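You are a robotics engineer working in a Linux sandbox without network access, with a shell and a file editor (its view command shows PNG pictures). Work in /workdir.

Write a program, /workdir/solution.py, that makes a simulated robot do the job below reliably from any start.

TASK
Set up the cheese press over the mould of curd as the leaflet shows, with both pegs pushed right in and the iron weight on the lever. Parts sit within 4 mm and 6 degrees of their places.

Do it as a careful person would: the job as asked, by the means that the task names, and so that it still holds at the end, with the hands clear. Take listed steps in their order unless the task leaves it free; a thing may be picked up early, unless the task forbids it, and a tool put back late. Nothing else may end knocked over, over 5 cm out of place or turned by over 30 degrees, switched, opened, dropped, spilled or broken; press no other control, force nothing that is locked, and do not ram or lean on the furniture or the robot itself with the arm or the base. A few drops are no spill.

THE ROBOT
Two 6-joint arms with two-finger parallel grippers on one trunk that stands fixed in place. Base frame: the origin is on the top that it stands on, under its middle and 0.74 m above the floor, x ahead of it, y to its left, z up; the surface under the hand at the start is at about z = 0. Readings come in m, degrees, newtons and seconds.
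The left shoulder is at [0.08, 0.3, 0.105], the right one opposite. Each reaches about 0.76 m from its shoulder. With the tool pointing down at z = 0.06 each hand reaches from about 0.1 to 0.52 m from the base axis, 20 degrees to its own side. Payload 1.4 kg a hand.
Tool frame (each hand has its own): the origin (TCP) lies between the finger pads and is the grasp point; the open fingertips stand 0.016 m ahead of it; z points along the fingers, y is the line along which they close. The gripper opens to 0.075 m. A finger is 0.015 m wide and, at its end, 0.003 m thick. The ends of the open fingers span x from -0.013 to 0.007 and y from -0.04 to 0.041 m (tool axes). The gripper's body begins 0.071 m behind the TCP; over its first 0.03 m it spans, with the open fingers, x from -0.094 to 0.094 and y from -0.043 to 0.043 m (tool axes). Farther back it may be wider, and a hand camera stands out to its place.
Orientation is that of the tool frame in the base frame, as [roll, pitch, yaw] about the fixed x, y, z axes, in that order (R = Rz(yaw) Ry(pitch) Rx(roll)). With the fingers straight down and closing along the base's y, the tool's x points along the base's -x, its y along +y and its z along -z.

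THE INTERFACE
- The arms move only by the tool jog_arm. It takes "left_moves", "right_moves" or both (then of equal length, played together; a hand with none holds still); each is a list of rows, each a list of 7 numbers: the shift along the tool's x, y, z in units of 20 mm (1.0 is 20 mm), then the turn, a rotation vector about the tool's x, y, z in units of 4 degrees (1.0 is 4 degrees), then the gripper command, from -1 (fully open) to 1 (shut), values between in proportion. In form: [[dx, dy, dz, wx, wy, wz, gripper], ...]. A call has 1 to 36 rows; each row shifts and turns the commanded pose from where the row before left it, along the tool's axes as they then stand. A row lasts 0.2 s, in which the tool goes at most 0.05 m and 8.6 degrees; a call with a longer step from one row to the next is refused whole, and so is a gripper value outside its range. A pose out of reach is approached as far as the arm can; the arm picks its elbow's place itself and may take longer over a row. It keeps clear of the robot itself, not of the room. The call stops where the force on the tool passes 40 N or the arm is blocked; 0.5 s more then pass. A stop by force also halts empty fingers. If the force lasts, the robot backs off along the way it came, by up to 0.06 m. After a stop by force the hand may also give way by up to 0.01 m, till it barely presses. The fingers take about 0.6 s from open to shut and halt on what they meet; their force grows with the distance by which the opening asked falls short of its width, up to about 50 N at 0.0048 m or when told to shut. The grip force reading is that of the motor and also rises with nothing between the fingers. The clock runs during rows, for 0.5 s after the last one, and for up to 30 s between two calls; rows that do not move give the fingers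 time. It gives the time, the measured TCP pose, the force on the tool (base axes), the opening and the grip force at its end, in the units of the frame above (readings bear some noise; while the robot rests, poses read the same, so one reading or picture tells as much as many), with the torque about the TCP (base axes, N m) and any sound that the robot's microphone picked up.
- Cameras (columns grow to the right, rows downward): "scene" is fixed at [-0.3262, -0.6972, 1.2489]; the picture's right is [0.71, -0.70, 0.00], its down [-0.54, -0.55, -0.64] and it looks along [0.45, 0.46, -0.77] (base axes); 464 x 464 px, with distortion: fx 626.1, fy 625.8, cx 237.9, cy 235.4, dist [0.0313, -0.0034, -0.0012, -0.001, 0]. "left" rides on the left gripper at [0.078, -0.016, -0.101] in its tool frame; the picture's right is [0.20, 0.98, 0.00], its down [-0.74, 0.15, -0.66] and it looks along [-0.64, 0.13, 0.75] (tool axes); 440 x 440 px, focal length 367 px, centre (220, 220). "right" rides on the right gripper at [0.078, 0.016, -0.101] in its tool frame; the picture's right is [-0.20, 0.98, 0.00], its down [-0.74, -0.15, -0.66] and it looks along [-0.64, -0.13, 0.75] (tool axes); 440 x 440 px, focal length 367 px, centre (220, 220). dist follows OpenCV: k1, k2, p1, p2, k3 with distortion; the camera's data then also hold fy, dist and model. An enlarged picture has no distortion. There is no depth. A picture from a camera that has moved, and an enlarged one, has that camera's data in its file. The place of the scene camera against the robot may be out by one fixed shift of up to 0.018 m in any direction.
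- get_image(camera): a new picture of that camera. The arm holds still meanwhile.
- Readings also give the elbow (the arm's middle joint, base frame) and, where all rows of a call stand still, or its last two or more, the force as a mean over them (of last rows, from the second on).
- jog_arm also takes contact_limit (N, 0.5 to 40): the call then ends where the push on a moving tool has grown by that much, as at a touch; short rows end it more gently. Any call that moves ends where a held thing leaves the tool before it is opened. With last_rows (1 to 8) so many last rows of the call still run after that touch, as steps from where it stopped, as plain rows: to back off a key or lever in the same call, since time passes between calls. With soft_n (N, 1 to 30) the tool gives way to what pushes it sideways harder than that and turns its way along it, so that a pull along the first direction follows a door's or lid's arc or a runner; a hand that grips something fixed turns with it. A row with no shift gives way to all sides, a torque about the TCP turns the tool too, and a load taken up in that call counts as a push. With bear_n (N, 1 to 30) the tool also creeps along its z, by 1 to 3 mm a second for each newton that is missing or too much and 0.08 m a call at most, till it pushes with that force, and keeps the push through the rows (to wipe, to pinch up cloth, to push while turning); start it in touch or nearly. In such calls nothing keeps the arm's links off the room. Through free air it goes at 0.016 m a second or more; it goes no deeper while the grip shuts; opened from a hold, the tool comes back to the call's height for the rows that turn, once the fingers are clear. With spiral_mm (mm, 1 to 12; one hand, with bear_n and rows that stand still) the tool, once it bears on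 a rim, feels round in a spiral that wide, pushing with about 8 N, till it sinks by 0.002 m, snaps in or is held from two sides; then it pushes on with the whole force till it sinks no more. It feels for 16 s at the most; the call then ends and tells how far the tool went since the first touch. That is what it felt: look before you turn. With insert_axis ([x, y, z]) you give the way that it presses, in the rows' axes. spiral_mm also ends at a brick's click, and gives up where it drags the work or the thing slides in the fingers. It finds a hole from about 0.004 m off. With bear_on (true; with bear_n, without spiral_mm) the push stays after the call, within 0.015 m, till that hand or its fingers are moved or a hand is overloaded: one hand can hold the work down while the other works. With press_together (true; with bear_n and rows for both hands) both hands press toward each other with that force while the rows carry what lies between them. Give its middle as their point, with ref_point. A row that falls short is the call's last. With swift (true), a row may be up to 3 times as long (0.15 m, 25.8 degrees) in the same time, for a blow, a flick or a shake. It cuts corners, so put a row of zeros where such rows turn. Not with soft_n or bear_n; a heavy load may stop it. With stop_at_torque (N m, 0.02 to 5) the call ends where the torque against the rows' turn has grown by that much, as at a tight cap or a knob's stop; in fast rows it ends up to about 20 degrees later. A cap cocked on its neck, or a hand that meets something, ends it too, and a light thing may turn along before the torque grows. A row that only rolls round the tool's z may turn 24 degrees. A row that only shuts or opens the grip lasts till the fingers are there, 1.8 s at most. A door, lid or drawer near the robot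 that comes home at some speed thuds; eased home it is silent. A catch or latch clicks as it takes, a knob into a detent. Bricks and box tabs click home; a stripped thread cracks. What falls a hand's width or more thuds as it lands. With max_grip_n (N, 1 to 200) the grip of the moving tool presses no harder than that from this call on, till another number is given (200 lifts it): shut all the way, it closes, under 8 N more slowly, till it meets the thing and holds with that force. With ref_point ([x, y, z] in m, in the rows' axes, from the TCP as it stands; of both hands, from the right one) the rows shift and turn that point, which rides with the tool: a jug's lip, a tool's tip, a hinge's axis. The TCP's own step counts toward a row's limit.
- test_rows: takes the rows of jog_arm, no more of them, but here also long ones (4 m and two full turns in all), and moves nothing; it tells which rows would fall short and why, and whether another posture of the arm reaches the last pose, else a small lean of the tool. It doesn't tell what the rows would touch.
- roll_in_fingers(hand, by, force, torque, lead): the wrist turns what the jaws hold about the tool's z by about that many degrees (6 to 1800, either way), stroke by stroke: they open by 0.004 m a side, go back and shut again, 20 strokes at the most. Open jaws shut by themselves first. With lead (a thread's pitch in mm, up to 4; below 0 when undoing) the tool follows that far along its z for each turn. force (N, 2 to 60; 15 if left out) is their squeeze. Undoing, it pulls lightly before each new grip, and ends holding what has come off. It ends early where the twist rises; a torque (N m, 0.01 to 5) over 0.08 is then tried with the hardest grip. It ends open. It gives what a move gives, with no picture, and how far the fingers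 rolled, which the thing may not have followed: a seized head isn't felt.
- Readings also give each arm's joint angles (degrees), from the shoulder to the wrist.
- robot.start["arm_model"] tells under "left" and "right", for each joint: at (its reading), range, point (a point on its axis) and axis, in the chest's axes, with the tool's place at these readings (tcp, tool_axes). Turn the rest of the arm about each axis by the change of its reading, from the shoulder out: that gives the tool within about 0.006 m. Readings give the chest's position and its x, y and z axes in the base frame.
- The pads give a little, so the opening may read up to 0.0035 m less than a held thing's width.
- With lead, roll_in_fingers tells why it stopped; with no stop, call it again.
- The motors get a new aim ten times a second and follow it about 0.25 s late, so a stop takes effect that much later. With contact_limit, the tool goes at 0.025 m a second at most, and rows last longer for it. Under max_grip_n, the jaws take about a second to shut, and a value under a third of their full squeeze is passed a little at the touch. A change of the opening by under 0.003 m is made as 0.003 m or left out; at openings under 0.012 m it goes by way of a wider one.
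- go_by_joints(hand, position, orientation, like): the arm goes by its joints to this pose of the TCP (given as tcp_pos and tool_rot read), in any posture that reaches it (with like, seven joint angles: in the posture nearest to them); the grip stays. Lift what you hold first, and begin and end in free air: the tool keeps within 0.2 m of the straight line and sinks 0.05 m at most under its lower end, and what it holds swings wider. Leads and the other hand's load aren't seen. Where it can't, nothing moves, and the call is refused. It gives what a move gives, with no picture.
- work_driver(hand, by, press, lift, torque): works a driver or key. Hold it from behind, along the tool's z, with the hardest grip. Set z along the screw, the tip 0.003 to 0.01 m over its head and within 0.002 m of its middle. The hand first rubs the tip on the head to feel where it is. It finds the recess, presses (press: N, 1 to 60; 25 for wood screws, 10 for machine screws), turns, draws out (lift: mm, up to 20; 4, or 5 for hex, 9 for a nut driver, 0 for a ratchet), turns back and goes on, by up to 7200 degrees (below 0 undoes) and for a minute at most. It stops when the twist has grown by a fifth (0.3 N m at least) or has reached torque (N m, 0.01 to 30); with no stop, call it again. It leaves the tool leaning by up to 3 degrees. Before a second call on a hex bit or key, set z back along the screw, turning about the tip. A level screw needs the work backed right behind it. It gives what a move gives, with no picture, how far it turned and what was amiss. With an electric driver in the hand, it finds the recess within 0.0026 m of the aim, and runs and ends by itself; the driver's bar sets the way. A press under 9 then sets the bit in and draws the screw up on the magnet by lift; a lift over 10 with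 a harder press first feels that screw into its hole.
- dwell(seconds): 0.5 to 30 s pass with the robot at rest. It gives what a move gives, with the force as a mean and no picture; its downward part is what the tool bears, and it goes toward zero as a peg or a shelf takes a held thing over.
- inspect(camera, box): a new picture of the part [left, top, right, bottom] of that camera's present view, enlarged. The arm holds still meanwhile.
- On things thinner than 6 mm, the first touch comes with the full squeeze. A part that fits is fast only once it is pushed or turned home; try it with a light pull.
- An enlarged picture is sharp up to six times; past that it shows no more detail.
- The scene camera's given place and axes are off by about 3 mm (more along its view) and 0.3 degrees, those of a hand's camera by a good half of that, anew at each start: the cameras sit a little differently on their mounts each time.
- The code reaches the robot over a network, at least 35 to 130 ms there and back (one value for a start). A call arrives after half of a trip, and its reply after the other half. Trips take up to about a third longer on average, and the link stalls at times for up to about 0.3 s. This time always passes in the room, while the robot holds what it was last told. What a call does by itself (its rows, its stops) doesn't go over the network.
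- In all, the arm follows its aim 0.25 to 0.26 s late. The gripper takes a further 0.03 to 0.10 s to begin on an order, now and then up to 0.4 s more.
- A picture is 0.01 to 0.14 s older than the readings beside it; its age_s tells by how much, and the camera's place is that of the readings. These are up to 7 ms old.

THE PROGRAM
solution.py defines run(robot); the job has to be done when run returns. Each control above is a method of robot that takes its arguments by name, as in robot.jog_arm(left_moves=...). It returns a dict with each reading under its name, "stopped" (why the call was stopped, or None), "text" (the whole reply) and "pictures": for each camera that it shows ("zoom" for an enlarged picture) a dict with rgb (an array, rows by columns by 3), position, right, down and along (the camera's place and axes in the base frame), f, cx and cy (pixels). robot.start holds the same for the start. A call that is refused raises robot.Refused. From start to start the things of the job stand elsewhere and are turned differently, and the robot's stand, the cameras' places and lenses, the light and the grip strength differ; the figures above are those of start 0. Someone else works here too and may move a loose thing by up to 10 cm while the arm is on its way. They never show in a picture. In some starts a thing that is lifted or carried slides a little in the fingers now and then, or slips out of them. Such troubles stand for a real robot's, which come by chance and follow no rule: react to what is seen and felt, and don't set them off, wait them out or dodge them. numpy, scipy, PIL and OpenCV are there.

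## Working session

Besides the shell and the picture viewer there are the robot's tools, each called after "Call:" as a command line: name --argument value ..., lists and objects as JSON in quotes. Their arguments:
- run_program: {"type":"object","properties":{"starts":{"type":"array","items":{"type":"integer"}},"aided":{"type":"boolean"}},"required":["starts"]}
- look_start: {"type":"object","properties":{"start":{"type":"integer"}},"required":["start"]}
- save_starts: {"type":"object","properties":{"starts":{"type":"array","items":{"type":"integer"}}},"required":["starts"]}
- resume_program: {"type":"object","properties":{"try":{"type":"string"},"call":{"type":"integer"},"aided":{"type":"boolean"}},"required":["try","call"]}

Start 0 reads:
clock: 0.0
left_tcp_pos: [0.3931, 0.2953, 0.1134]
left_tool_rot: [-179.5, -1.8, -179.9]
left_ft_force: [0.1, 0.2, 0.4]
left_moment: [0.0, -0.01, 0.01]
left_grip_width: 0.075
left_grip_force: 0.0
left_joint angles: [0.5, 25.3, 0.0, 76.6, 80.0, 89.5, 0.6]
left_elbow: [0.1929, 0.299, 0.3441]
right_tcp_pos: [0.3965, -0.2956, 0.119]
right_tool_rot: [179.6, -1.9, 179.8]
right_ft_force: [0.4, -0.3, 0.5]
right_moment: [0.0, 0.0, 0.02]
right_grip_width: 0.075
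right_grip_force: 0.0
right_joint angles: [0.5, 26.2, 0.0, 73.9, 81.8, 89.6, 0.7]
right_elbow: [0.1972, -0.2991, 0.3419]
chest position: [0.0, 0.0001, 0.105]
chest axes: [[1.0, 0.0, 0.0], [0.0, 1.0, 0.0], [0.0, 0.0, 1.0]]
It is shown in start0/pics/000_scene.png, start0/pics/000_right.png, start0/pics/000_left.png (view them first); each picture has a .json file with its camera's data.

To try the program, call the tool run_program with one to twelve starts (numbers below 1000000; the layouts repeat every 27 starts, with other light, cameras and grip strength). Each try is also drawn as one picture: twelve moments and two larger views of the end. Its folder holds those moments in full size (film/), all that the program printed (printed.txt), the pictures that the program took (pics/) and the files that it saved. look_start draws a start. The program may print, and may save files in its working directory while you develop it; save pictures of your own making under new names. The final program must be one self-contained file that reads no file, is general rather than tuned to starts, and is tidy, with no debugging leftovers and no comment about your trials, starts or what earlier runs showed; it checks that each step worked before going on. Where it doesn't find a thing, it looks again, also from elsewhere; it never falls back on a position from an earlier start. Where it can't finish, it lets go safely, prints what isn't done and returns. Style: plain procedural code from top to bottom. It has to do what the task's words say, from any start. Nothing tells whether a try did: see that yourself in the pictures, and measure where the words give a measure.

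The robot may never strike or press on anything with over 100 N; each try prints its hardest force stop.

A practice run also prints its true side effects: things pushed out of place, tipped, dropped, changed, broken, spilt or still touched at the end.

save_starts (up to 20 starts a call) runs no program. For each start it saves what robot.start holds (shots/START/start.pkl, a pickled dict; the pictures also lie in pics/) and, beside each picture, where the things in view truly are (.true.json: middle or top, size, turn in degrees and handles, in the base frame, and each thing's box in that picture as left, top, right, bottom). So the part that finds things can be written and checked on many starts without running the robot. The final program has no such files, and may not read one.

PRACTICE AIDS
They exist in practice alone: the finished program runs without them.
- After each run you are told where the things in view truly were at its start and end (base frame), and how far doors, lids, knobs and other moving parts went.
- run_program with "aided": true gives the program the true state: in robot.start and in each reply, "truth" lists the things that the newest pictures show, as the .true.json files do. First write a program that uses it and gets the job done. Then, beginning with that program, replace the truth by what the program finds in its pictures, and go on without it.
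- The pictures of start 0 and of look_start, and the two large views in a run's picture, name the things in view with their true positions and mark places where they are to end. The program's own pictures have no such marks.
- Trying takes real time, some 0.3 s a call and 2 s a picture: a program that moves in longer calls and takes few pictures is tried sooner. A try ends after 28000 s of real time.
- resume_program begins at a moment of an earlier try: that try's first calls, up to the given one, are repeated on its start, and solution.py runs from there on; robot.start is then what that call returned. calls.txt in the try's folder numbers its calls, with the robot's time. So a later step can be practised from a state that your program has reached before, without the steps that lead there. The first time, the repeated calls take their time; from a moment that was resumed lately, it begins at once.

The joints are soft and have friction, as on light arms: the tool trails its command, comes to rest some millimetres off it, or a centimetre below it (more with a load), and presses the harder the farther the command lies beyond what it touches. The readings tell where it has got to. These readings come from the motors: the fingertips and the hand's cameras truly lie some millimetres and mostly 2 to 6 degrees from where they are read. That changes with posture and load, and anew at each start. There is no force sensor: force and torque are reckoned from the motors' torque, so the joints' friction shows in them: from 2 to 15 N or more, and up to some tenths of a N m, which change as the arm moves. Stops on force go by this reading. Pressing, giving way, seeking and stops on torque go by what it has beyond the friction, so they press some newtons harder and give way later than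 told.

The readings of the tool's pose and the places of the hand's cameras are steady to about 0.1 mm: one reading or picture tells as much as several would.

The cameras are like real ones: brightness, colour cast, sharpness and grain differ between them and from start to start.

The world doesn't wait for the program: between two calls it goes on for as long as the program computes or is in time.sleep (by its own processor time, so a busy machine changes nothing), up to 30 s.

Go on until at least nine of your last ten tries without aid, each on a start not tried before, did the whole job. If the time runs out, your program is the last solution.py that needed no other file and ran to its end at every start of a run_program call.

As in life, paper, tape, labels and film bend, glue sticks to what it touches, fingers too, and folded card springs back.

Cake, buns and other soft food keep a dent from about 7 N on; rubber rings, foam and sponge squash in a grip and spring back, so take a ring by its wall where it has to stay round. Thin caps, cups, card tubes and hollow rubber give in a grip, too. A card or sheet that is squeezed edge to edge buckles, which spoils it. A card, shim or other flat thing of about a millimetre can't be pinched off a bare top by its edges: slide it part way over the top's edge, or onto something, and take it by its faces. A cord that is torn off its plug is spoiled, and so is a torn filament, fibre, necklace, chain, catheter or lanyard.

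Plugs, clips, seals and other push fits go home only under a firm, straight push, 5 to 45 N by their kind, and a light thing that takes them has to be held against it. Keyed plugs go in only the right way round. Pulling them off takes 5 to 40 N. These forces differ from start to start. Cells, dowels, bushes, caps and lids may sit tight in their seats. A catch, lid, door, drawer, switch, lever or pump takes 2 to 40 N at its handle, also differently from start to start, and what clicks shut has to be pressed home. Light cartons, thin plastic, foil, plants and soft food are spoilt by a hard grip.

```bash
cd /workdir; ls -laR . | head -50; nproc; free -g; python3 -V; python3 -c "import cv2, scipy, numpy; print(cv2.__version__, scipy.__version__, numpy.__version__)"; for f in start0/pics/*.json; do echo $f; cat $f; echo; done
```

```text
.:
total 16
drwxr-xr-x  4 agent agent 4096 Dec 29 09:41 .
drwxr-xr-x 22 root  root  4096 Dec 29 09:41 ..
drwxr-xr-x  2 agent agent 4096 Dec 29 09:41 pics
drwxr-xr-x  3 agent agent 4096 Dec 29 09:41 start0

./pics:
total 8
drwxr-xr-x 2 agent agent 4096 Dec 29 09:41 .
drwxr-xr-x 4 agent agent 4096 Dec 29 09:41 ..

./start0:
total 12
drwxr-xr-x 3 agent agent 4096 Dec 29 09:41 .
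drwxr-xr-x 4 agent agent 4096 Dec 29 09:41 ..
drwxr-xr-x 2 agent agent 4096 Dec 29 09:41 pics

./start0/pics:
total 760
drwxr-xr-x 2 agent agent   4096 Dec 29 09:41 .
drwxr-xr-x 3 agent agent   4096 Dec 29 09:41 ..
-rw-r--r-- 1 agent agent    198 Jan  1  1970 000_left.json
-rw-r--r-- 1 agent agent 256338 Jan  1  1970 000_left.png
-rw-r--r-- 1 agent agent    200 Jan  1  1970 000_right.json
-rw-r--r-- 1 agent agent 196897 Jan  1  1970 000_right.png
-rw-r--r-- 1 agent agent    279 Jan  1  1970 000_scene.json
-rw-r--r-- 1 agent agent 298638 Jan  1  1970 000_scene.png
2
               total        used        free      shared  buff/cache   available
Mem:               3           0           3           0           0           3
Swap:              0           0           0
Python 3.13.15
4.12.0 1.16.1 2.3.5
start0/pics/000_left.json
{"position": [0.3178, 0.2799, 0.2182], "right": [-0.2037, 0.979, -0.0028], "down": [0.7583, 0.1596, 0.6322], "along": [0.6193, 0.1266, -0.7748], "f": 367.3, "cx": 220.0, "cy": 220.0, "age_s": 0.025}
start0/pics/000_right.json
{"position": [0.3231, -0.2799, 0.2219], "right": [0.2074, 0.9782, -0.0013], "down": [0.759, -0.1601, 0.6312], "along": [0.6173, -0.1318, -0.7757], "f": 367.3, "cx": 220.0, "cy": 220.0, "age_s": 0.033}
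start0/pics/000_scene.json
{"position": [-0.3262, -0.6972, 1.2489], "right": [0.7128, -0.7013, 0.0], "down": [-0.5393, -0.5481, -0.6394], "along": [0.4484, 0.4558, -0.7689], "f": 626.1, "cx": 237.9, "cy": 235.4, "fy": 625.8, "dist": [0.0313, -0.0034, -0.0012, -0.001, 0], "model": "radial", "age_s": 0.041}
```

View /workdir/start0/pics/000_scene.png

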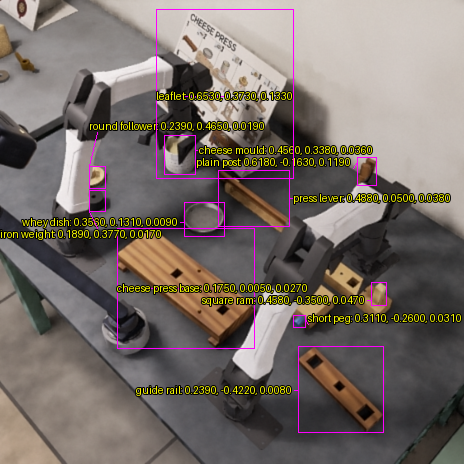

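View /workdir/start0/pics/000_right.png

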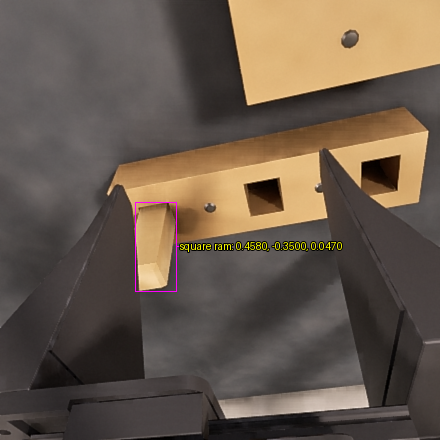

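View /workdir/start0/pics/000_left.png

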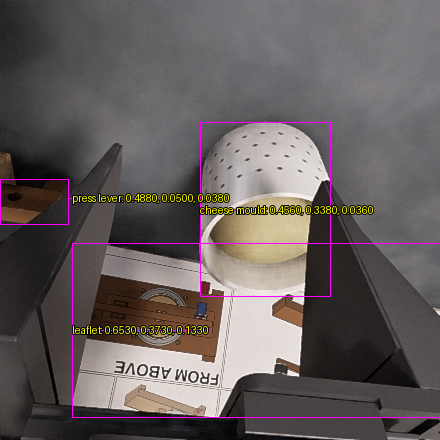

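Call:
save_starts --starts '[0,1,2,3,4,5,6,7,8,9,10,11,12,13,14,15,16,17,18,19]'

```text
shots/0: start.pkl, pics/000_scene.true.json, pics/000_right.true.json, pics/000_left.true.json
shots/1: start.pkl, pics/000_scene.true.json, pics/000_right.true.json, pics/000_left.true.json
shots/2: start.pkl, pics/000_scene.true.json, pics/000_right.true.json, pics/000_left.true.json
shots/3: start.pkl, pics/000_scene.true.json, pics/000_right.true.json, pics/000_left.true.json
shots/4: start.pkl, pics/000_scene.true.json, pics/000_right.true.json, pics/000_left.true.json
shots/5: start.pkl, pics/000_scene.true.json, pics/000_right.true.json, pics/000_left.true.json
shots/6: start.pkl, pics/000_scene.true.json, pics/000_right.true.json, pics/000_left.true.json
shots/7: start.pkl, pics/000_scene.true.json, pics/000_right.true.json, pics/000_left.true.json
shots/8: start.pkl, pics/000_scene.true.json, pics/000_right.true.json, pics/000_left.true.json
shots/9: start.pkl, pics/000_scene.true.json, pics/000_right.true.json, pics/000_left.true.json
shots/10: start.pkl, pics/000_scene.true.json, pics/000_right.true.json, pics/000_left.true.json
shots/11: start.pkl, pics/000_scene.true.json, pics/000_right.true.json, pics/000_left.true.json
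shots/12: start.pkl, pics/000_scene.true.json, pics/000_right.true.json, pics/000_left.true.json
shots/13: start.pkl, pics/000_scene.true.json, pics/000_right.true.json, pics/000_left.true.json
shots/14: start.pkl, pics/000_scene.true.json, pics/000_right.true.json, pics/000_left.true.json
shots/15: start.pkl, pics/000_scene.true.json, pics/000_right.true.json, pics/000_left.true.json
shots/16: start.pkl, pics/000_scene.true.json, pics/000_right.true.json, pics/000_left.true.json
shots/17: start.pkl, pics/000_scene.true.json, pics/000_right.true.json, pics/000_left.true.json
shots/18: start.pkl, pics/000_scene.true.json, pics/000_right.true.json, pics/000_left.true.json
shots/19: start.pkl, pics/000_scene.true.json, pics/000_right.true.json, pics/000_left.true.json
```

Call:
look_start --start 1

```text
clock: 0.0
left_tcp_pos: [0.3938, 0.2947, 0.1154]
left_tool_rot: [-179.5, -1.8, 179.9]
left_ft_force: [1.1, 0.1, 0.0]
left_moment: [-0.04, -0.01, -0.01]
left_grip_width: 0.075
left_grip_force: 0.0
left_joint angles: [0.6, 25.4, 0.0, 75.9, 80.5, 89.5, 0.5]
left_elbow: [0.1931, 0.2989, 0.3431]
right_tcp_pos: [0.3873, -0.2213, 0.1215]
right_tool_rot: [179.9, -1.5, -180.0]
right_ft_force: [0.4, 0.6, -0.6]
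right_moment: [-0.02, 0.0, -0.02]
right_grip_width: 0.075
right_grip_force: 0.0
right_joint angles: [11.8, 25.6, 0.0, 74.2, 81.7, 89.6, 11.8]
right_elbow: [0.1911, -0.273, 0.343]
chest position: [-0.0001, 0.0001, 0.105]
chest axes: [[1.0, 0.0, 0.0], [0.0, 1.0, 0.0], [0.0, 0.0, 1.0]]
pictures: runs/002_start1/pics/000_scene.png, runs/002_start1/pics/000_right.png, runs/002_start1/pics/000_left.png
```

```bash
cd /workdir; ls -R shots/0 runs; cat shots/0/pics/000_scene.true.json; echo; cat shots/0/pics/000_right.true.json; echo; cat shots/0/pics/000_left.true.json; python3 -c "
import pickle
d=pickle.load(open('shots/0/start.pkl','rb'))
for k,v in d.items():
    if k=='pictures':
        for c,p in v.items(): print(c,{a:(b if a!='rgb' else b.shape) for a,b in p.items()})
    else: print(k,repr(v))
"
```

```text
runs:
002_start1

runs/002_start1:
pics

runs/002_start1/pics:
000_left.json
000_left.png
000_right.json
000_right.png
000_scene.json
000_scene.png

shots/0:
pics
start.pkl

shots/0/pics:
000_left.json
000_left.png
000_left.true.json
000_right.json
000_right.png
000_right.true.json
000_scene.json
000_scene.png
000_scene.true.json
{"time_s": 0.0, "things": [{"name": "cheese press base", "centre": [0.175, 0.005, 0.027], "size": [0.34, 0.132, 0.053], "yaw": 93.0, "tilt": 0, "foot_top_z": [0.0, 0.053], "box": [117, 228, 254, 348]}, {"name": "whey dish", "centre": [0.356, 0.131, 0.009], "size": [0.104, 0.104, 0.018], "yaw": -147.0, "tilt": 0, "foot_top_z": [0.0, 0.018], "box": [184, 202, 224, 236]}, {"name": "cheese mould", "centre": [0.456, 0.338, 0.036], "size": [0.083, 0.083, 0.072], "yaw": -144.0, "tilt": 0, "foot_top_z": [0.0, 0.072], "box": [164, 135, 195, 174]}, {"name": "round follower", "centre": [0.239, 0.465, 0.019], "size": [0.073, 0.073, 0.038], "yaw": 89.0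, "tilt": 0, "foot_top_z": [0.0, 0.038], "box": [89, 166, 105, 188]}, {"name": "plain post", "centre": [0.618, -0.163, 0.119], "size": [0.03, 0.036, 0.238], "yaw": -82.0, "tilt": 0, "foot_top_z": [0.0, 0.238], "box": [357, 157, 376, 185]}, {"name": "guide rail", "centre": [0.239, -0.422, 0.008], "size": [0.204, 0.048, 0.016], "yaw": 85.0, "tilt": 0, "foot_top_z": [0.0, 0.016], "box": [298, 346, 383, 432]}, {"name": "square ram", "centre": [0.458, -0.35, 0.047], "size": [0.018, 0.018, 0.086], "yaw": -90.0, "tilt": 0, "foot_top_z": [0.004, 0.09], "box": [371, 282, 386, 305]}, {"name": "press lever", "centre": [0.488, 0.05, 0.038], "size": [0.313, 0.035, 0.063], "yaw": -90.0, "tilt": 0, "foot_top_z": [0.006, 0.069], "box": [218, 170, 289, 226]}, {"name": "iron weight", "centre": [0.189, 0.377, 0.017], "size": [0.05, 0.05, 0.033], "yaw": 128.0, "tilt": 0, "foot_top_z": [0.0, 0.033], "box": [89, 190, 105, 211]}, {"name": "short peg", "centre": [0.311, -0.26, 0.031], "size": [0.018, 0.018, 0.062], "yaw": -90.0, "tilt": 93, "foot_top_z": [0.02, 0.041], "box": [293, 315, 305, 327]}, {"name": "leaflet", "centre": [0.653, 0.373, 0.133], "size": [0.42, 0.193, 0.265], "yaw": -96.0, "tilt": 0, "foot_top_z": [0.0, 0.265], "box": [156, 9, 293, 178]}]}
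{"time_s": 0.0, "things": [{"name": "cheese press base", "centre": [0.175, 0.005, 0.027], "size": [0.34, 0.132, 0.053], "yaw": 93.0, "tilt": 0, "foot_top_z": [0.0, 0.053]}, {"name": "whey dish", "centre": [0.356, 0.131, 0.009], "size": [0.104, 0.104, 0.018], "yaw": -147.0, "tilt": 0, "foot_top_z": [0.0, 0.018]}, {"name": "cheese mould", "centre": [0.456, 0.338, 0.036], "size": [0.083, 0.083, 0.072], "yaw": -144.0, "tilt": 0, "foot_top_z": [0.0, 0.072]}, {"name": "round follower", "centre": [0.239, 0.465, 0.019], "size": [0.073, 0.073, 0.038], "yaw": 89.0, "tilt": 0, "foot_top_z": [0.0, 0.038]}, {"name": "plain post", "centre": [0.618, -0.163, 0.119], "size": [0.03, 0.036, 0.238], "yaw": -82.0, "tilt": 0, "foot_top_z": [0.0, 0.238]}, {"name": "guide rail", "centre": [0.239, -0.422, 0.008], "size": [0.204, 0.048, 0.016], "yaw": 85.0, "tilt": 0, "foot_top_z": [0.0, 0.016]}, {"name": "square ram", "centre": [0.458, -0.35, 0.047], "size": [0.018, 0.018, 0.086], "yaw": -90.0, "tilt": 0, "foot_top_z": [0.004, 0.09], "box": [135, 202, 176, 291]}, {"name": "press lever", "centre": [0.488, 0.05, 0.038], "size": [0.313, 0.035, 0.063], "yaw": -90.0, "tilt": 0, "foot_top_z": [0.006, 0.069]}, {"name": "iron weight", "centre": [0.189, 0.377, 0.017], "size": [0.05, 0.05, 0.033], "yaw": 128.0, "tilt": 0, "foot_top_z": [0.0, 0.033]}, {"name": "short peg", "centre": [0.311, -0.26, 0.031], "size": [0.018, 0.018, 0.062], "yaw": -90.0, "tilt": 93, "foot_top_z": [0.02, 0.041]}, {"name": "leaflet", "centre": [0.653, 0.373, 0.133], "size": [0.42, 0.193, 0.265], "yaw": -96.0, "tilt": 0, "foot_top_z": [0.0, 0.265]}]}
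{"time_s": 0.0, "things": [{"name": "cheese press base", "centre": [0.175, 0.005, 0.027], "size": [0.34, 0.132, 0.053], "yaw": 93.0, "tilt": 0, "foot_top_z": [0.0, 0.053]}, {"name": "whey dish", "centre": [0.356, 0.131, 0.009], "size": [0.104, 0.104, 0.018], "yaw": -147.0, "tilt": 0, "foot_top_z": [0.0, 0.018]}, {"name": "cheese mould", "centre": [0.456, 0.338, 0.036], "size": [0.083, 0.083, 0.072], "yaw": -144.0, "tilt": 0, "foot_top_z": [0.0, 0.072], "box": [200, 122, 330, 296]}, {"name": "round follower", "centre": [0.239, 0.465, 0.019], "size": [0.073, 0.073, 0.038], "yaw": 89.0, "tilt": 0, "foot_top_z": [0.0, 0.038]}, {"name": "plain post", "centre": [0.618, -0.163, 0.119], "size": [0.03, 0.036, 0.238], "yaw": -82.0, "tilt": 0, "foot_top_z": [0.0, 0.238]}, {"name": "guide rail", "centre": [0.239, -0.422, 0.008], "size": [0.204, 0.048, 0.016], "yaw": 85.0, "tilt": 0, "foot_top_z": [0.0, 0.016]}, {"name": "square ram", "centre": [0.458, -0.35, 0.047], "size": [0.018, 0.018, 0.086], "yaw": -90.0, "tilt": 0, "foot_top_z": [0.004, 0.09]}, {"name": "press lever", "centre": [0.488, 0.05, 0.038], "size": [0.313, 0.035, 0.063], "yaw": -90.0, "tilt": 0, "foot_top_z": [0.006, 0.069], "box": [0, 179, 68, 224]}, {"name": "iron weight", "centre": [0.189, 0.377, 0.017], "size": [0.05, 0.05, 0.033], "yaw": 128.0, "tilt": 0, "foot_top_z": [0.0, 0.033]}, {"name": "short peg", "centre": [0.311, -0.26, 0.031], "size": [0.018, 0.018, 0.062], "yaw": -90.0, "tilt": 93, "foot_top_z": [0.02, 0.041]}, {"name": "leaflet", "centre": [0.653, 0.373, 0.133], "size": [0.42, 0.193, 0.265], "yaw": -96.0, "tilt": 0, "foot_top_z": [0.0, 0.265], "box": [72, 243, 440, 417]}]}stopped None
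text 'clock: 0.0\nleft_tcp_pos: [0.3931, 0.2953, 0.1134]\nleft_tool_rot: [-179.5, -1.8, -179.9]\nleft_ft_force: [0.1, 0.2, 0.4]\nleft_moment: [0.0, -0.01, 0.01]\nleft_grip_width: 0.075\nleft_grip_force: 0.0\nleft_joint angles: [0.5, 25.3, 0.0, 76.6, 80.0, 89.5, 0.6]\nleft_elbow: [0.1929, 0.299, 0.3441]\nright_tcp_pos: [0.3965, -0.2956, 0.119]\nright_tool_rot: [179.6, -1.9, 179.8]\nright_ft_force: [0.4, -0.3, 0.5]\nright_moment: [0.0, 0.0, 0.02]\nright_grip_width: 0.075\nright_grip_force: 0.0\nright_joint angles: [0.5, 26.2, 0.0, 73.9, 81.8, 89.6, 0.7]\nright_elbow: [0.1972, -0.2991, 0.3419]\nchest position: [0.0, 0.0001, 0.105]\nchest axes: [[1.0, 0.0, 0.0], [0.0, 1.0, 0.0], [0.0, 0.0, 1.0]]'
clock 0.0
left_tcp_pos [0.3931, 0.2953, 0.1134]
left_tool_rot [-179.5, -1.8, -179.9]
left_ft_force [0.1, 0.2, 0.4]
left_moment [0.0, -0.01, 0.01]
left_grip_width 0.075
left_grip_force 0.0
left_joint angles [0.5, 25.3, 0.0, 76.6, 80.0, 89.5, 0.6]
left_elbow [0.1929, 0.299, 0.3441]
right_tcp_pos [0.3965, -0.2956, 0.119]
right_tool_rot [179.6, -1.9, 179.8]
right_ft_force [0.4, -0.3, 0.5]
right_moment [0.0, 0.0, 0.02]
right_grip_width 0.075
right_grip_force 0.0
right_joint angles [0.5, 26.2, 0.0, 73.9, 81.8, 89.6, 0.7]
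right_elbow [0.1972, -0.2991, 0.3419]
chest position [0.0, 0.0001, 0.105]
chest axes [[1.0, 0.0, 0.0], [0.0, 1.0, 0.0], [0.0, 0.0, 1.0]]
scene {'position': array([-0.3262, -0.6972,  1.2489]), 'right': array([ 0.7128, -0.7013,  0.    ]), 'down': array([-0.5393, -0.5481, -0.6394]), 'along': array([ 0.4484,  0.4558, -0.7689]), 'f': 626.1, 'cx': 237.9, 'cy': 235.4, 'fy': 625.8, 'dist': array([ 0.0313, -0.0034, -0.0012, -0.001 ,  0.    ]), 'model': 'radial', 'age_s': 0.041, 'rgb': (464, 464, 3)}
right {'position': array([ 0.3231, -0.2799,  0.2219]), 'right': array([ 0.2074,  0.9782, -0.0013]), 'down': array([ 0.759 , -0.1601,  0.6312]), 'along': array([ 0.6173, -0.1318, -0.7757]), 'f': 367.3, 'cx': 220.0, 'cy': 220.0, 'age_s': 0.033, 'rgb': (440, 440, 3)}
left {'position': array([0.3178, 0.2799, 0.2182]), 'right': array([-0.2037,  0.979 , -0.0028]), 'down': array([0.7583, 0.1596, 0.6322]), 'along': array([ 0.6193,  0.1266, -0.7748]), 'f': 367.3, 'cx': 220.0, 'cy': 220.0, 'age_s': 0.025, 'rgb': (440, 440, 3)}
arm_model {'left': {'at': [0.49, 25.26, 0.0, 76.57, 79.96, 89.52, 0.59], 'range': [[-148.0, 173.0], [-88.0, 118.0], [0.0, 0.0], [2.0, 175.0], [-88.0, 88.0], [2.0, 178.0], [-118.0, 118.0]], 'point': [[0.06, 0.3, -0.0409], [0.08, 0.2998, 0.0], [0.08, 0.2998, 0.0], [0.1926, 0.2988, 0.2388], [0.4447, 0.2967, 0.2473], [0.4819, 0.2964, 0.1721], [0.4413, 0.2965, 0.138]], 'axis': [[0.0, 0.0, -1.0], [0.0085, 1.0, 0.0], [0.0, 0.0, 0.0], [0.0085, 1.0, 0.0], [0.0085, 1.0, 0.0], [0.9995, -0.0085, -0.0312], [0.0313, 0.0081, 0.9995]], 'slides': [False, False, False, False, False, False, False], 'tcp': [0.3933, 0.2953, 0.0085], 'tool_axes': [[-0.9995, -0.0018, 0.0313], [-0.0021, 1.0, -0.008], [-0.0313, -0.0081, -0.9995]]}, 'right': {'at': [0.47, 26.24, 0.0, 73.89, 81.78, 89.6, 0.66], 'range':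 [[-148.0, 173.0], [-88.0, 118.0], [0.0, 0.0], [2.0, 175.0], [-88.0, 88.0], [2.0, 178.0], [-118.0, 118.0]], 'point': [[0.06, -0.3, -0.0409], [0.08, -0.2998, 0.0], [0.08, -0.2998, 0.0], [0.1967, -0.2989, 0.2368], [0.4485, -0.2968, 0.2528], [0.4855, -0.2965, 0.1775], [0.4448, -0.2966, 0.1435]], 'axis': [[0.0, 0.0, 1.0], [-0.0082, 1.0, 0.0], [0.0, 0.0, 0.0], [-0.0082, 1.0, 0.0], [-0.0082, 1.0, 0.0], [-0.9994, -0.0082, 0.0334], [-0.0335, 0.0067, -0.9994]], 'slides': [False, False, False, False, False, False, False], 'tcp': [0.3964, -0.2956, 0.0141], 'tool_axes': [[-0.9994, 0.0033, 0.0335], [0.0035, 1.0, 0.0065], [-0.0335, 0.0067, -0.9994]]}}
```

Call:
save_starts --starts '[20,21,22,23,24,25,26,27,28,29]'

```text
shots/20: start.pkl, pics/000_scene.true.json, pics/000_right.true.json, pics/000_left.true.json
shots/21: start.pkl, pics/000_scene.true.json, pics/000_right.true.json, pics/000_left.true.json
shots/22: start.pkl, pics/000_scene.true.json, pics/000_right.true.json, pics/000_left.true.json
shots/23: start.pkl, pics/000_scene.true.json, pics/000_right.true.json, pics/000_left.true.json
shots/24: start.pkl, pics/000_scene.true.json, pics/000_right.true.json, pics/000_left.true.json
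shots/25: start.pkl, pics/000_scene.true.json, pics/000_right.true.json, pics/000_left.true.json
shots/26: start.pkl, pics/000_scene.true.json, pics/000_right.true.json, pics/000_left.true.json
shots/27: start.pkl, pics/000_scene.true.json, pics/000_right.true.json, pics/000_left.true.json
shots/28: start.pkl, pics/000_scene.true.json, pics/000_right.true.json, pics/000_left.true.json
shots/29: start.pkl, pics/000_scene.true.json, pics/000_right.true.json, pics/000_left.true.json
```

```bash
cd /workdir; mkdir -p tools v; cat > tools/montage.py <<'E'
import sys
from PIL import Image, ImageDraw
def montage(files,out,cols,size=None,labels=None):
    ims=[Image.open(f).convert('RGB') if isinstance(f,str) else Image.fromarray(f) for f in files]
    if size: ims=[i.resize((size,int(size*i.size[1]/i.size[0])),Image.LANCZOS) for i in ims]
    w=max(i.size[0] for i in ims);h=max(i.size[1] for i in ims)
    rows=(len(ims)+cols-1)//cols
    M=Image.new('RGB',(w*cols,h*rows))
    d=ImageDraw.Draw(M)
    for k,i in enumerate(ims):
        M.paste(i,((k%cols)*w,(k//cols)*h))
        l=labels[k] if labels else (files[k][-32:] if isinstance(files[k],str) else str(k))
        d.text(((k%cols)*w+2,(k//cols)*h+2),l,fill=(255,255,0))
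    M.save(out)
if __name__=='__main__':
    montage(sys.argv[4:],sys.argv[1],int(sys.argv[2]),int(sys.argv[3]) or None)
E
python3 tools/montage.py v/a.png 4 0 $(for i in 0 1 2 3 4 5 6 7 8 9 10 11; do echo shots/$i/pics/000_scene.png; done)
python3 - <<'E'
import json
T={}
for s in range(30):
    for c in ['scene','left','right']:
        d=json.load(open(f'shots/{s}/pics/000_{c}.true.json'))
        for t in d['things']:
            T.setdefault(t['name'],{})[s]=t
for n in T:
    print(n)
    for s,t in T[n].items():
        if s<14: print('  ',s,t['centre'],t['size'],t['yaw'],t['tilt'],t['foot_top_z'],{k:v for k,v in t.items() if k not in('name','centre','size','yaw','tilt','foot_top_z','box')} or '')
E
```

```text
cheese press base
   0 [0.175, 0.005, 0.027] [0.34, 0.132, 0.053] 93.0 0 [0.0, 0.053] 
   1 [0.365, 0.253, 0.027] [0.34, 0.132, 0.053] -84.0 0 [0.0, 0.053] 
   2 [0.372, -0.225, 0.027] [0.34, 0.132, 0.053] -88.0 0 [0.0, 0.053] 
   3 [0.264, 0.042, 0.027] [0.34, 0.132, 0.053] -54.0 0 [0.0, 0.053] 
   4 [0.326, -0.107, 0.027] [0.34, 0.132, 0.053] -92.0 0 [0.0, 0.053] 
   5 [0.374, -0.11, 0.027] [0.34, 0.132, 0.053] -86.0 0 [0.0, 0.053] 
   6 [0.222, -0.138, 0.027] [0.34, 0.132, 0.053] -97.0 0 [0.0, 0.053] 
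   7 [0.244, -0.109, 0.027] [0.34, 0.132, 0.053] -6.0 0 [0.0, 0.053] 
   8 [0.368, -0.206, 0.027] [0.34, 0.132, 0.053] -88.0 0 [0.0, 0.053] 
   9 [0.247, -0.208, 0.027] [0.34, 0.132, 0.053] -94.0 0 [0.0, 0.053] 
   10 [0.313, -0.081, 0.027] [0.34, 0.132, 0.053] -69.0 0 [0.0, 0.053] 
   11 [0.282, -0.163, 0.027] [0.34, 0.132, 0.053] 123.0 0 [0.0, 0.053] 
   12 [0.371, 0.14, 0.027] [0.34, 0.132, 0.053] -84.0 0 [0.0, 0.053] 
   13 [0.378, 0.238, 0.027] [0.34, 0.132, 0.053] -90.0 0 [0.0, 0.053] 
whey dish
   0 [0.356, 0.131, 0.009] [0.104, 0.104, 0.018] -147.0 0 [0.0, 0.018] 
   1 [0.128, 0.468, 0.009] [0.104, 0.104, 0.018] 125.0 0 [0.0, 0.018] 
   2 [0.2, -0.146, 0.009] [0.104, 0.104, 0.018] -127.0 0 [0.0, 0.018] 
   3 [0.253, 0.322, 0.009] [0.104, 0.104, 0.018] -100.0 0 [0.0, 0.018] 
   4 [0.16, -0.141, 0.009] [0.104, 0.104, 0.018] 24.0 0 [0.0, 0.018] 
   5 [0.189, -0.016, 0.009] [0.104, 0.104, 0.018] 162.0 0 [0.0, 0.018] 
   6 [0.152, 0.125, 0.009] [0.104, 0.104, 0.018] -165.0 0 [0.0, 0.018] 
   7 [0.201, 0.087, 0.009] [0.104, 0.104, 0.018] -159.0 0 [0.0, 0.018] 
   8 [0.194, 0.024, 0.009] [0.104, 0.104, 0.018] -106.0 0 [0.0, 0.018] 
   9 [0.289, 0.12, 0.009] [0.104, 0.104, 0.018] -115.0 0 [0.0, 0.018] 
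   10 [0.3, 0.182, 0.009] [0.104, 0.104, 0.018] -86.0 0 [0.0, 0.018] 
   11 [0.249, 0.126, 0.009] [0.104, 0.104, 0.018] -6.0 0 [0.0, 0.018] 
   12 [0.181, 0.131, 0.009] [0.104, 0.104, 0.018] -55.0 0 [0.0, 0.018] 
   13 [0.204, 0.194, 0.009] [0.104, 0.104, 0.018] 81.0 0 [0.0, 0.018] 
cheese mould
   0 [0.456, 0.338, 0.036] [0.083, 0.083, 0.072] -144.0 0 [0.0, 0.072] 
   1 [0.338, 0.518, 0.036] [0.083, 0.083, 0.072] 113.0 0 [0.0, 0.072] 
   2 [0.317, 0.04, 0.036] [0.083, 0.083, 0.072] -68.0 0 [0.0, 0.072] 
   3 [0.409, 0.39, 0.036] [0.083, 0.083, 0.072] -104.0 0 [0.0, 0.072] 
   4 [0.375, 0.154, 0.036] [0.083, 0.083, 0.072] 77.0 0 [0.0, 0.072] 
   5 [0.464, 0.148, 0.036] [0.083, 0.083, 0.072] 150.0 0 [0.0, 0.072] 
   6 [0.458, 0.085, 0.036] [0.083, 0.083, 0.072] -98.0 0 [0.0, 0.072] 
   7 [0.332, 0.196, 0.036] [0.083, 0.083, 0.072] -97.0 0 [0.0, 0.072] 
   8 [0.347, 0.063, 0.036] [0.083, 0.083, 0.072] 81.0 0 [0.0, 0.072] 
   9 [0.397, -0.042, 0.036] [0.083, 0.083, 0.072] -24.0 0 [0.0, 0.072] 
   10 [0.457, 0.192, 0.036] [0.083, 0.083, 0.072] -126.0 0 [0.0, 0.072] 
   11 [0.418, 0.093, 0.036] [0.083, 0.083, 0.072] 151.0 0 [0.0, 0.072] 
   12 [0.255, 0.402, 0.036] [0.083, 0.083, 0.072] -1.0 0 [0.0, 0.072] 
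   13 [0.45, 0.541, 0.036] [0.083, 0.083, 0.072] -116.0 0 [0.0, 0.072] 
round follower
   0 [0.239, 0.465, 0.019] [0.073, 0.073, 0.038] 89.0 0 [0.0, 0.038] 
   1 [0.179, 0.63, 0.019] [0.073, 0.073, 0.038] 160.0 0 [0.0, 0.038] 
   2 [0.345, 0.226, 0.019] [0.073, 0.073, 0.038] -126.0 0 [0.0, 0.038] 
   3 [0.197, 0.514, 0.019] [0.073, 0.073, 0.038] -35.0 0 [0.0, 0.038] 
   4 [0.269, 0.394, 0.019] [0.073, 0.073, 0.038] -91.0 0 [0.0, 0.038] 
   5 [0.246, 0.149, 0.019] [0.073, 0.073, 0.038] -151.0 0 [0.0, 0.038] 
   6 [0.233, 0.294, 0.019] [0.073, 0.073, 0.038] -154.0 0 [0.0, 0.038] 
   7 [0.262, 0.328, 0.019] [0.073, 0.073, 0.038] -98.0 0 [0.0, 0.038] 
   8 [0.249, 0.239, 0.019] [0.073, 0.073, 0.038] -143.0 0 [0.0, 0.038] 
   9 [0.385, 0.304, 0.019] [0.073, 0.073, 0.038] -72.0 0 [0.0, 0.038] 
   10 [0.18, 0.23, 0.019] [0.073, 0.073, 0.038] -73.0 0 [0.0, 0.038] 
   11 [0.315, 0.288, 0.019] [0.073, 0.073, 0.038] 64.0 0 [0.0, 0.038] 
   12 [0.303, 0.511, 0.019] [0.073, 0.073, 0.038] 168.0 0 [0.0, 0.038] 
   13 [0.087, 0.605, 0.019] [0.073, 0.073, 0.038] -86.0 0 [0.0, 0.038] 
plain post
   0 [0.618, -0.163, 0.119] [0.03, 0.036, 0.238] -82.0 0 [0.0, 0.238] 
   1 [0.547, 0.251, 0.119] [0.03, 0.036, 0.238] -22.0 0 [0.0, 0.238] 
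   2 [0.529, -0.572, 0.119] [0.03, 0.036, 0.238] -179.0 0 [0.0, 0.238] 
   3 [0.615, -0.167, 0.119] [0.03, 0.036, 0.238] -77.0 0 [0.0, 0.238] 
   4 [0.554, -0.44, 0.119] [0.03, 0.036, 0.238] -170.0 0 [0.0, 0.238] 
   5 [0.272, -0.57, 0.119] [0.03, 0.036, 0.238] 114.0 0 [0.0, 0.238] 
   6 [0.559, -0.298, 0.119] [0.03, 0.036, 0.238] -85.0 0 [0.0, 0.238] 
   7 [0.555, -0.17, 0.119] [0.03, 0.036, 0.238] 38.0 0 [0.0, 0.238] 
   8 [0.213, -0.499, 0.119] [0.03, 0.036, 0.238] 31.0 0 [0.0, 0.238] 
   9 [0.612, -0.571, 0.119] [0.03, 0.036, 0.238] -12.0 0 [0.0, 0.238] 
   10 [0.589, -0.251, 0.119] [0.03, 0.036, 0.238] -93.0 0 [0.0, 0.238] 
   11 [0.562, -0.535, 0.119] [0.03, 0.036, 0.238] 75.0 0 [0.0, 0.238] 
   12 [0.597, -0.213, 0.119] [0.03, 0.036, 0.238] 55.0 0 [0.0, 0.238] 
   13 [0.649, -0.134, 0.119] [0.03, 0.036, 0.238] -93.0 0 [0.0, 0.238] 
guide rail
   0 [0.239, -0.422, 0.008] [0.204, 0.048, 0.016] 85.0 0 [0.0, 0.016] 
   1 [0.348, -0.268, 0.008] [0.204, 0.048, 0.016] 0.0 0 [0.0, 0.016] 
   2 [0.193, -0.656, 0.008] [0.204, 0.048, 0.016] 151.0 0 [0.0, 0.016] 
   3 [0.23, -0.466, 0.008] [0.204, 0.048, 0.016] -53.0 0 [0.0, 0.016] 
   4 [0.312, -0.552, 0.008] [0.204, 0.048, 0.016] -70.0 0 [0.0, 0.016] 
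   5 [0.247, -0.487, 0.008] [0.204, 0.048, 0.016] 168.0 0 [0.0, 0.016] 
   6 [0.233, -0.599, 0.008] [0.204, 0.048, 0.016] 153.0 0 [0.0, 0.016] 
   7 [0.289, -0.506, 0.008] [0.204, 0.048, 0.016] 21.0 0 [0.0, 0.016] 
   8 [0.279, -0.706, 0.008] [0.204, 0.048, 0.016] -97.0 0 [0.0, 0.016] 
   9 [0.266, -0.602, 0.008] [0.204, 0.048, 0.016] -174.0 0 [0.0, 0.016] 
   10 [0.217, -0.613, 0.008] [0.204, 0.048, 0.016] 147.0 0 [0.0, 0.016] 
   11 [0.282, -0.573, 0.008] [0.204, 0.048, 0.016] 160.0 0 [0.0, 0.016] 
   12 [0.128, -0.075, 0.008] [0.204, 0.048, 0.016] 117.0 0 [0.0, 0.016] 
   13 [0.211, -0.139, 0.008] [0.204, 0.048, 0.016] -87.0 0 [0.0, 0.016] 
square ram
   0 [0.458, -0.35, 0.047] [0.018, 0.018, 0.086] -90.0 0 [0.004, 0.09] 
   1 [0.458, -0.15, 0.047] [0.018, 0.018, 0.086] -90.0 0 [0.004, 0.09] 
   2 [0.458, -0.65, 0.047] [0.018, 0.018, 0.086] -90.0 0 [0.004, 0.09] 
   3 [0.458, -0.35, 0.047] [0.018, 0.018, 0.086] -90.0 0 [0.004, 0.09] 
   4 [0.408, -0.5, 0.047] [0.018, 0.018, 0.086] -90.0 0 [0.004, 0.09] 
   5 [0.458, -0.5, 0.047] [0.018, 0.018, 0.086] -90.0 0 [0.004, 0.09] 
   6 [0.458, -0.55, 0.047] [0.018, 0.018, 0.086] -90.0 0 [0.004, 0.09] 
   7 [0.458, -0.45, 0.047] [0.018, 0.018, 0.086] -90.0 0 [0.004, 0.09] 
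   8 [0.458, -0.65, 0.047] [0.018, 0.018, 0.086] -90.0 0 [0.004, 0.09] 
   9 [0.458, -0.6, 0.047] [0.018, 0.018, 0.086] -90.0 0 [0.004, 0.09] 
   10 [0.458, -0.5, 0.047] [0.018, 0.018, 0.086] -90.0 0 [0.004, 0.09] 
   11 [0.458, -0.55, 0.047] [0.018, 0.018, 0.086] -90.0 0 [0.004, 0.09] 
   12 [0.458, -0.25, 0.047] [0.018, 0.018, 0.086] -90.0 0 [0.004, 0.09] 
   13 [0.458, -0.15, 0.047] [0.018, 0.018, 0.086] -90.0 0 [0.004, 0.09] 
press lever
   0 [0.488, 0.05, 0.038] [0.313, 0.035, 0.063] -90.0 0 [0.006, 0.069] 
   1 [0.488, 0.25, 0.038] [0.313, 0.035, 0.063] -90.0 0 [0.006, 0.069] 
   2 [0.488, -0.25, 0.038] [0.313, 0.035, 0.063] -90.0 0 [0.006, 0.069] 
   3 [0.488, 0.05, 0.038] [0.313, 0.035, 0.063] -90.0 0 [0.006, 0.069] 
   4 [0.438, -0.1, 0.038] [0.313, 0.035, 0.063] -90.0 0 [0.006, 0.069] 
   5 [0.488, -0.1, 0.038] [0.313, 0.035, 0.063] -90.0 0 [0.006, 0.069] 
   6 [0.488, -0.15, 0.038] [0.313, 0.035, 0.063] -90.0 0 [0.006, 0.069] 
   7 [0.488, -0.05, 0.038] [0.313, 0.035, 0.063] -90.0 0 [0.006, 0.069] 
   8 [0.488, -0.25, 0.038] [0.313, 0.035, 0.063] -90.0 0 [0.006, 0.069] 
   9 [0.488, -0.2, 0.038] [0.313, 0.035, 0.063] -90.0 0 [0.006, 0.069] 
   10 [0.488, -0.1, 0.038] [0.313, 0.035, 0.063] -90.0 0 [0.006, 0.069] 
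   11 [0.488, -0.15, 0.038] [0.313, 0.035, 0.063] -90.0 0 [0.006, 0.069] 
   12 [0.488, 0.15, 0.038] [0.313, 0.035, 0.063] -90.0 0 [0.006, 0.069] 
   13 [0.488, 0.25, 0.038] [0.313, 0.035, 0.063] -90.0 0 [0.006, 0.069] 
iron weight
   0 [0.189, 0.377, 0.017] [0.05, 0.05, 0.033] 128.0 0 [0.0, 0.033] 
   1 [0.397, 0.71, 0.017] [0.05, 0.05, 0.033] -10.0 0 [0.0, 0.033] 
   2 [0.179, 0.081, 0.017] [0.05, 0.05, 0.033] -18.0 0 [0.0, 0.033] 
   3 [0.359, 0.493, 0.017] [0.05, 0.05, 0.033] 7.0 0 [0.0, 0.033] 
   4 [0.324, 0.266, 0.017] [0.05, 0.05, 0.033] 120.0 0 [0.0, 0.033] 
   5 [0.321, 0.245, 0.017] [0.05, 0.05, 0.033] 170.0 0 [0.0, 0.033] 
   6 [0.347, 0.18, 0.017] [0.05, 0.05, 0.033] -166.0 0 [0.0, 0.033] 
   7 [0.228, 0.43, 0.017] [0.05, 0.05, 0.033] -59.0 0 [0.0, 0.033] 
   8 [0.474, 0.246, 0.017] [0.05, 0.05, 0.033] -68.0 0 [0.0, 0.033] 
   9 [0.131, 0.158, 0.017] [0.05, 0.05, 0.033] 9.0 0 [0.0, 0.033] 
   10 [0.475, 0.308, 0.017] [0.05, 0.05, 0.033] -149.0 0 [0.0, 0.033] 
   11 [0.475, 0.237, 0.017] [0.05, 0.05, 0.033] 13.0 0 [0.0, 0.033] 
   12 [0.403, 0.567, 0.017] [0.05, 0.05, 0.033] 149.0 0 [0.0, 0.033] 
   13 [0.346, 0.506, 0.017] [0.05, 0.05, 0.033] 159.0 0 [0.0, 0.033] 
short peg
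   0 [0.311, -0.26, 0.031] [0.018, 0.018, 0.062] -90.0 93 [0.02, 0.041] 
   1 [0.311, -0.06, 0.031] [0.018, 0.018, 0.062] -90.0 93 [0.02, 0.041] 
   2 [0.311, -0.56, 0.031] [0.018, 0.018, 0.062] -90.0 93 [0.02, 0.041] 
   3 [0.311, -0.26, 0.031] [0.018, 0.018, 0.062] -90.0 93 [0.02, 0.041] 
   4 [0.261, -0.41, 0.031] [0.018, 0.018, 0.062] -90.0 93 [0.02, 0.041] 
   5 [0.311, -0.41, 0.031] [0.018, 0.018, 0.062] -90.0 93 [0.02, 0.041] 
   6 [0.311, -0.46, 0.031] [0.018, 0.018, 0.062] -90.0 93 [0.02, 0.041] 
   7 [0.311, -0.36, 0.031] [0.018, 0.018, 0.062] -90.0 93 [0.02, 0.041] 
   8 [0.311, -0.56, 0.031] [0.018, 0.018, 0.062] -90.0 93 [0.02, 0.041] 
   9 [0.311, -0.51, 0.031] [0.018, 0.018, 0.062] -90.0 93 [0.02, 0.041] 
   10 [0.311, -0.41, 0.031] [0.018, 0.018, 0.062] -90.0 93 [0.02, 0.041] 
   11 [0.311, -0.46, 0.031] [0.018, 0.018, 0.062] -90.0 93 [0.02, 0.041] 
   12 [0.311, -0.16, 0.031] [0.018, 0.018, 0.062] -90.0 93 [0.02, 0.041] 
leaflet
   0 [0.653, 0.373, 0.133] [0.42, 0.193, 0.265] -96.0 0 [0.0, 0.265] 
   1 [0.658, 0.512, 0.133] [0.42, 0.193, 0.265] -94.0 0 [0.0, 0.265] 
   2 [0.646, -0.003, 0.133] [0.42, 0.193, 0.265] -95.0 0 [0.0, 0.265] 
   3 [0.64, 0.305, 0.133] [0.42, 0.193, 0.265] -94.0 0 [0.0, 0.265] 
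   4 [0.583, 0.212, 0.133] [0.42, 0.193, 0.265] -87.0 0 [0.0, 0.265] 
   5 [0.667, 0.089, 0.133] [0.42, 0.193, 0.265] -92.0 0 [0.0, 0.265] 
   6 [0.628, 0.201, 0.133] [0.42, 0.193, 0.265] -91.0 0 [0.0, 0.265] 
   7 [0.634, 0.14, 0.133] [0.42, 0.193, 0.265] -90.0 0 [0.0, 0.265] 
   8 [0.639, 0.072, 0.133] [0.42, 0.193, 0.265] -96.0 0 [0.0, 0.265] 
   9 [0.631, 0.08, 0.133] [0.42, 0.193, 0.265] -89.0 0 [0.0, 0.265] 
   10 [0.672, 0.103, 0.133] [0.42, 0.193, 0.265] -89.0 0 [0.0, 0.265] 
   11 [0.661, 0.169, 0.133] [0.42, 0.193, 0.265] -86.0 0 [0.0, 0.265] 
   12 [0.662, 0.435, 0.133] [0.42, 0.193, 0.265] -91.0 0 [0.0, 0.265] 
   13 [0.651, 0.385, 0.133] [0.42, 0.193, 0.265] -95.0 0 [0.0, 0.265] 
drilled post
   1 [0.504, -0.262, 0.119] [0.03, 0.036, 0.238] 136.0 0 [0.0, 0.238] 
   2 [0.555, -0.734, 0.119] [0.03, 0.036, 0.238] 8.0 0 [0.0, 0.238] 
   3 [0.475, -0.146, 0.119] [0.03, 0.036, 0.238] -92.0 0 [0.0, 0.238] 
   4 [0.547, -0.312, 0.119] [0.03, 0.036, 0.238] 8.0 0 [0.0, 0.238] 
   5 [0.206, -0.195, 0.119] [0.03, 0.036, 0.238] -152.0 0 [0.0, 0.238] 
   6 [0.578, -0.56, 0.119] [0.03, 0.036, 0.238] -113.0 0 [0.0, 0.238] 
   7 [0.173, -0.124, 0.061] [0.03, 0.036, 0.238] 43.0 90 [0.046, 0.076] 
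   8 [0.629, -0.575, 0.119] [0.03, 0.036, 0.238] 161.0 0 [0.0, 0.238] 
   9 [0.658, -0.414, 0.119] [0.03, 0.036, 0.238] -16.0 0 [0.0, 0.238] 
   10 [0.415, -0.337, 0.119] [0.03, 0.036, 0.238] -172.0 0 [0.0, 0.238] 
   11 [0.645, -0.305, 0.119] [0.03, 0.036, 0.238] 21.0 0 [0.0, 0.238] 
   12 [0.56, 0.179, 0.119] [0.03, 0.036, 0.238] 21.0 0 [0.0, 0.238] 
   13 [0.606, 0.098, 0.119] [0.03, 0.036, 0.238] 177.0 0 [0.0, 0.238] 
long peg
   1 [0.332, 0.0, 0.03] [0.018, 0.018, 0.104] -90.0 90 [0.021, 0.039] 
   2 [0.332, -0.5, 0.03] [0.018, 0.018, 0.104] -90.0 90 [0.021, 0.039] 
   4 [0.282, -0.35, 0.03] [0.018, 0.018, 0.104] -90.0 90 [0.021, 0.039] 
   5 [0.332, -0.35, 0.03] [0.018, 0.018, 0.104] -90.0 90 [0.021, 0.039] 
   6 [0.332, -0.4, 0.03] [0.018, 0.018, 0.104] -90.0 90 [0.021, 0.039] 
   7 [0.332, -0.3, 0.03] [0.018, 0.018, 0.104] -90.0 90 [0.021, 0.039] 
   8 [0.332, -0.5, 0.03] [0.018, 0.018, 0.104] -90.0 90 [0.021, 0.039] 
   9 [0.332, -0.45, 0.03] [0.018, 0.018, 0.104] -90.0 90 [0.021, 0.039] 
   10 [0.332, -0.35, 0.03] [0.018, 0.018, 0.104] -90.0 90 [0.021, 0.039] 
   11 [0.332, -0.4, 0.03] [0.018, 0.018, 0.104] -90.0 90 [0.021, 0.039] 
   13 [0.332, 0.0, 0.03] [0.018, 0.018, 0.104] -90.0 90 [0.021, 0.039] 
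comb frame
   13 [0.403, -0.716, 0.056] [0.02, 0.152, 0.092] -90.0 0 [0.01, 0.102] 
```

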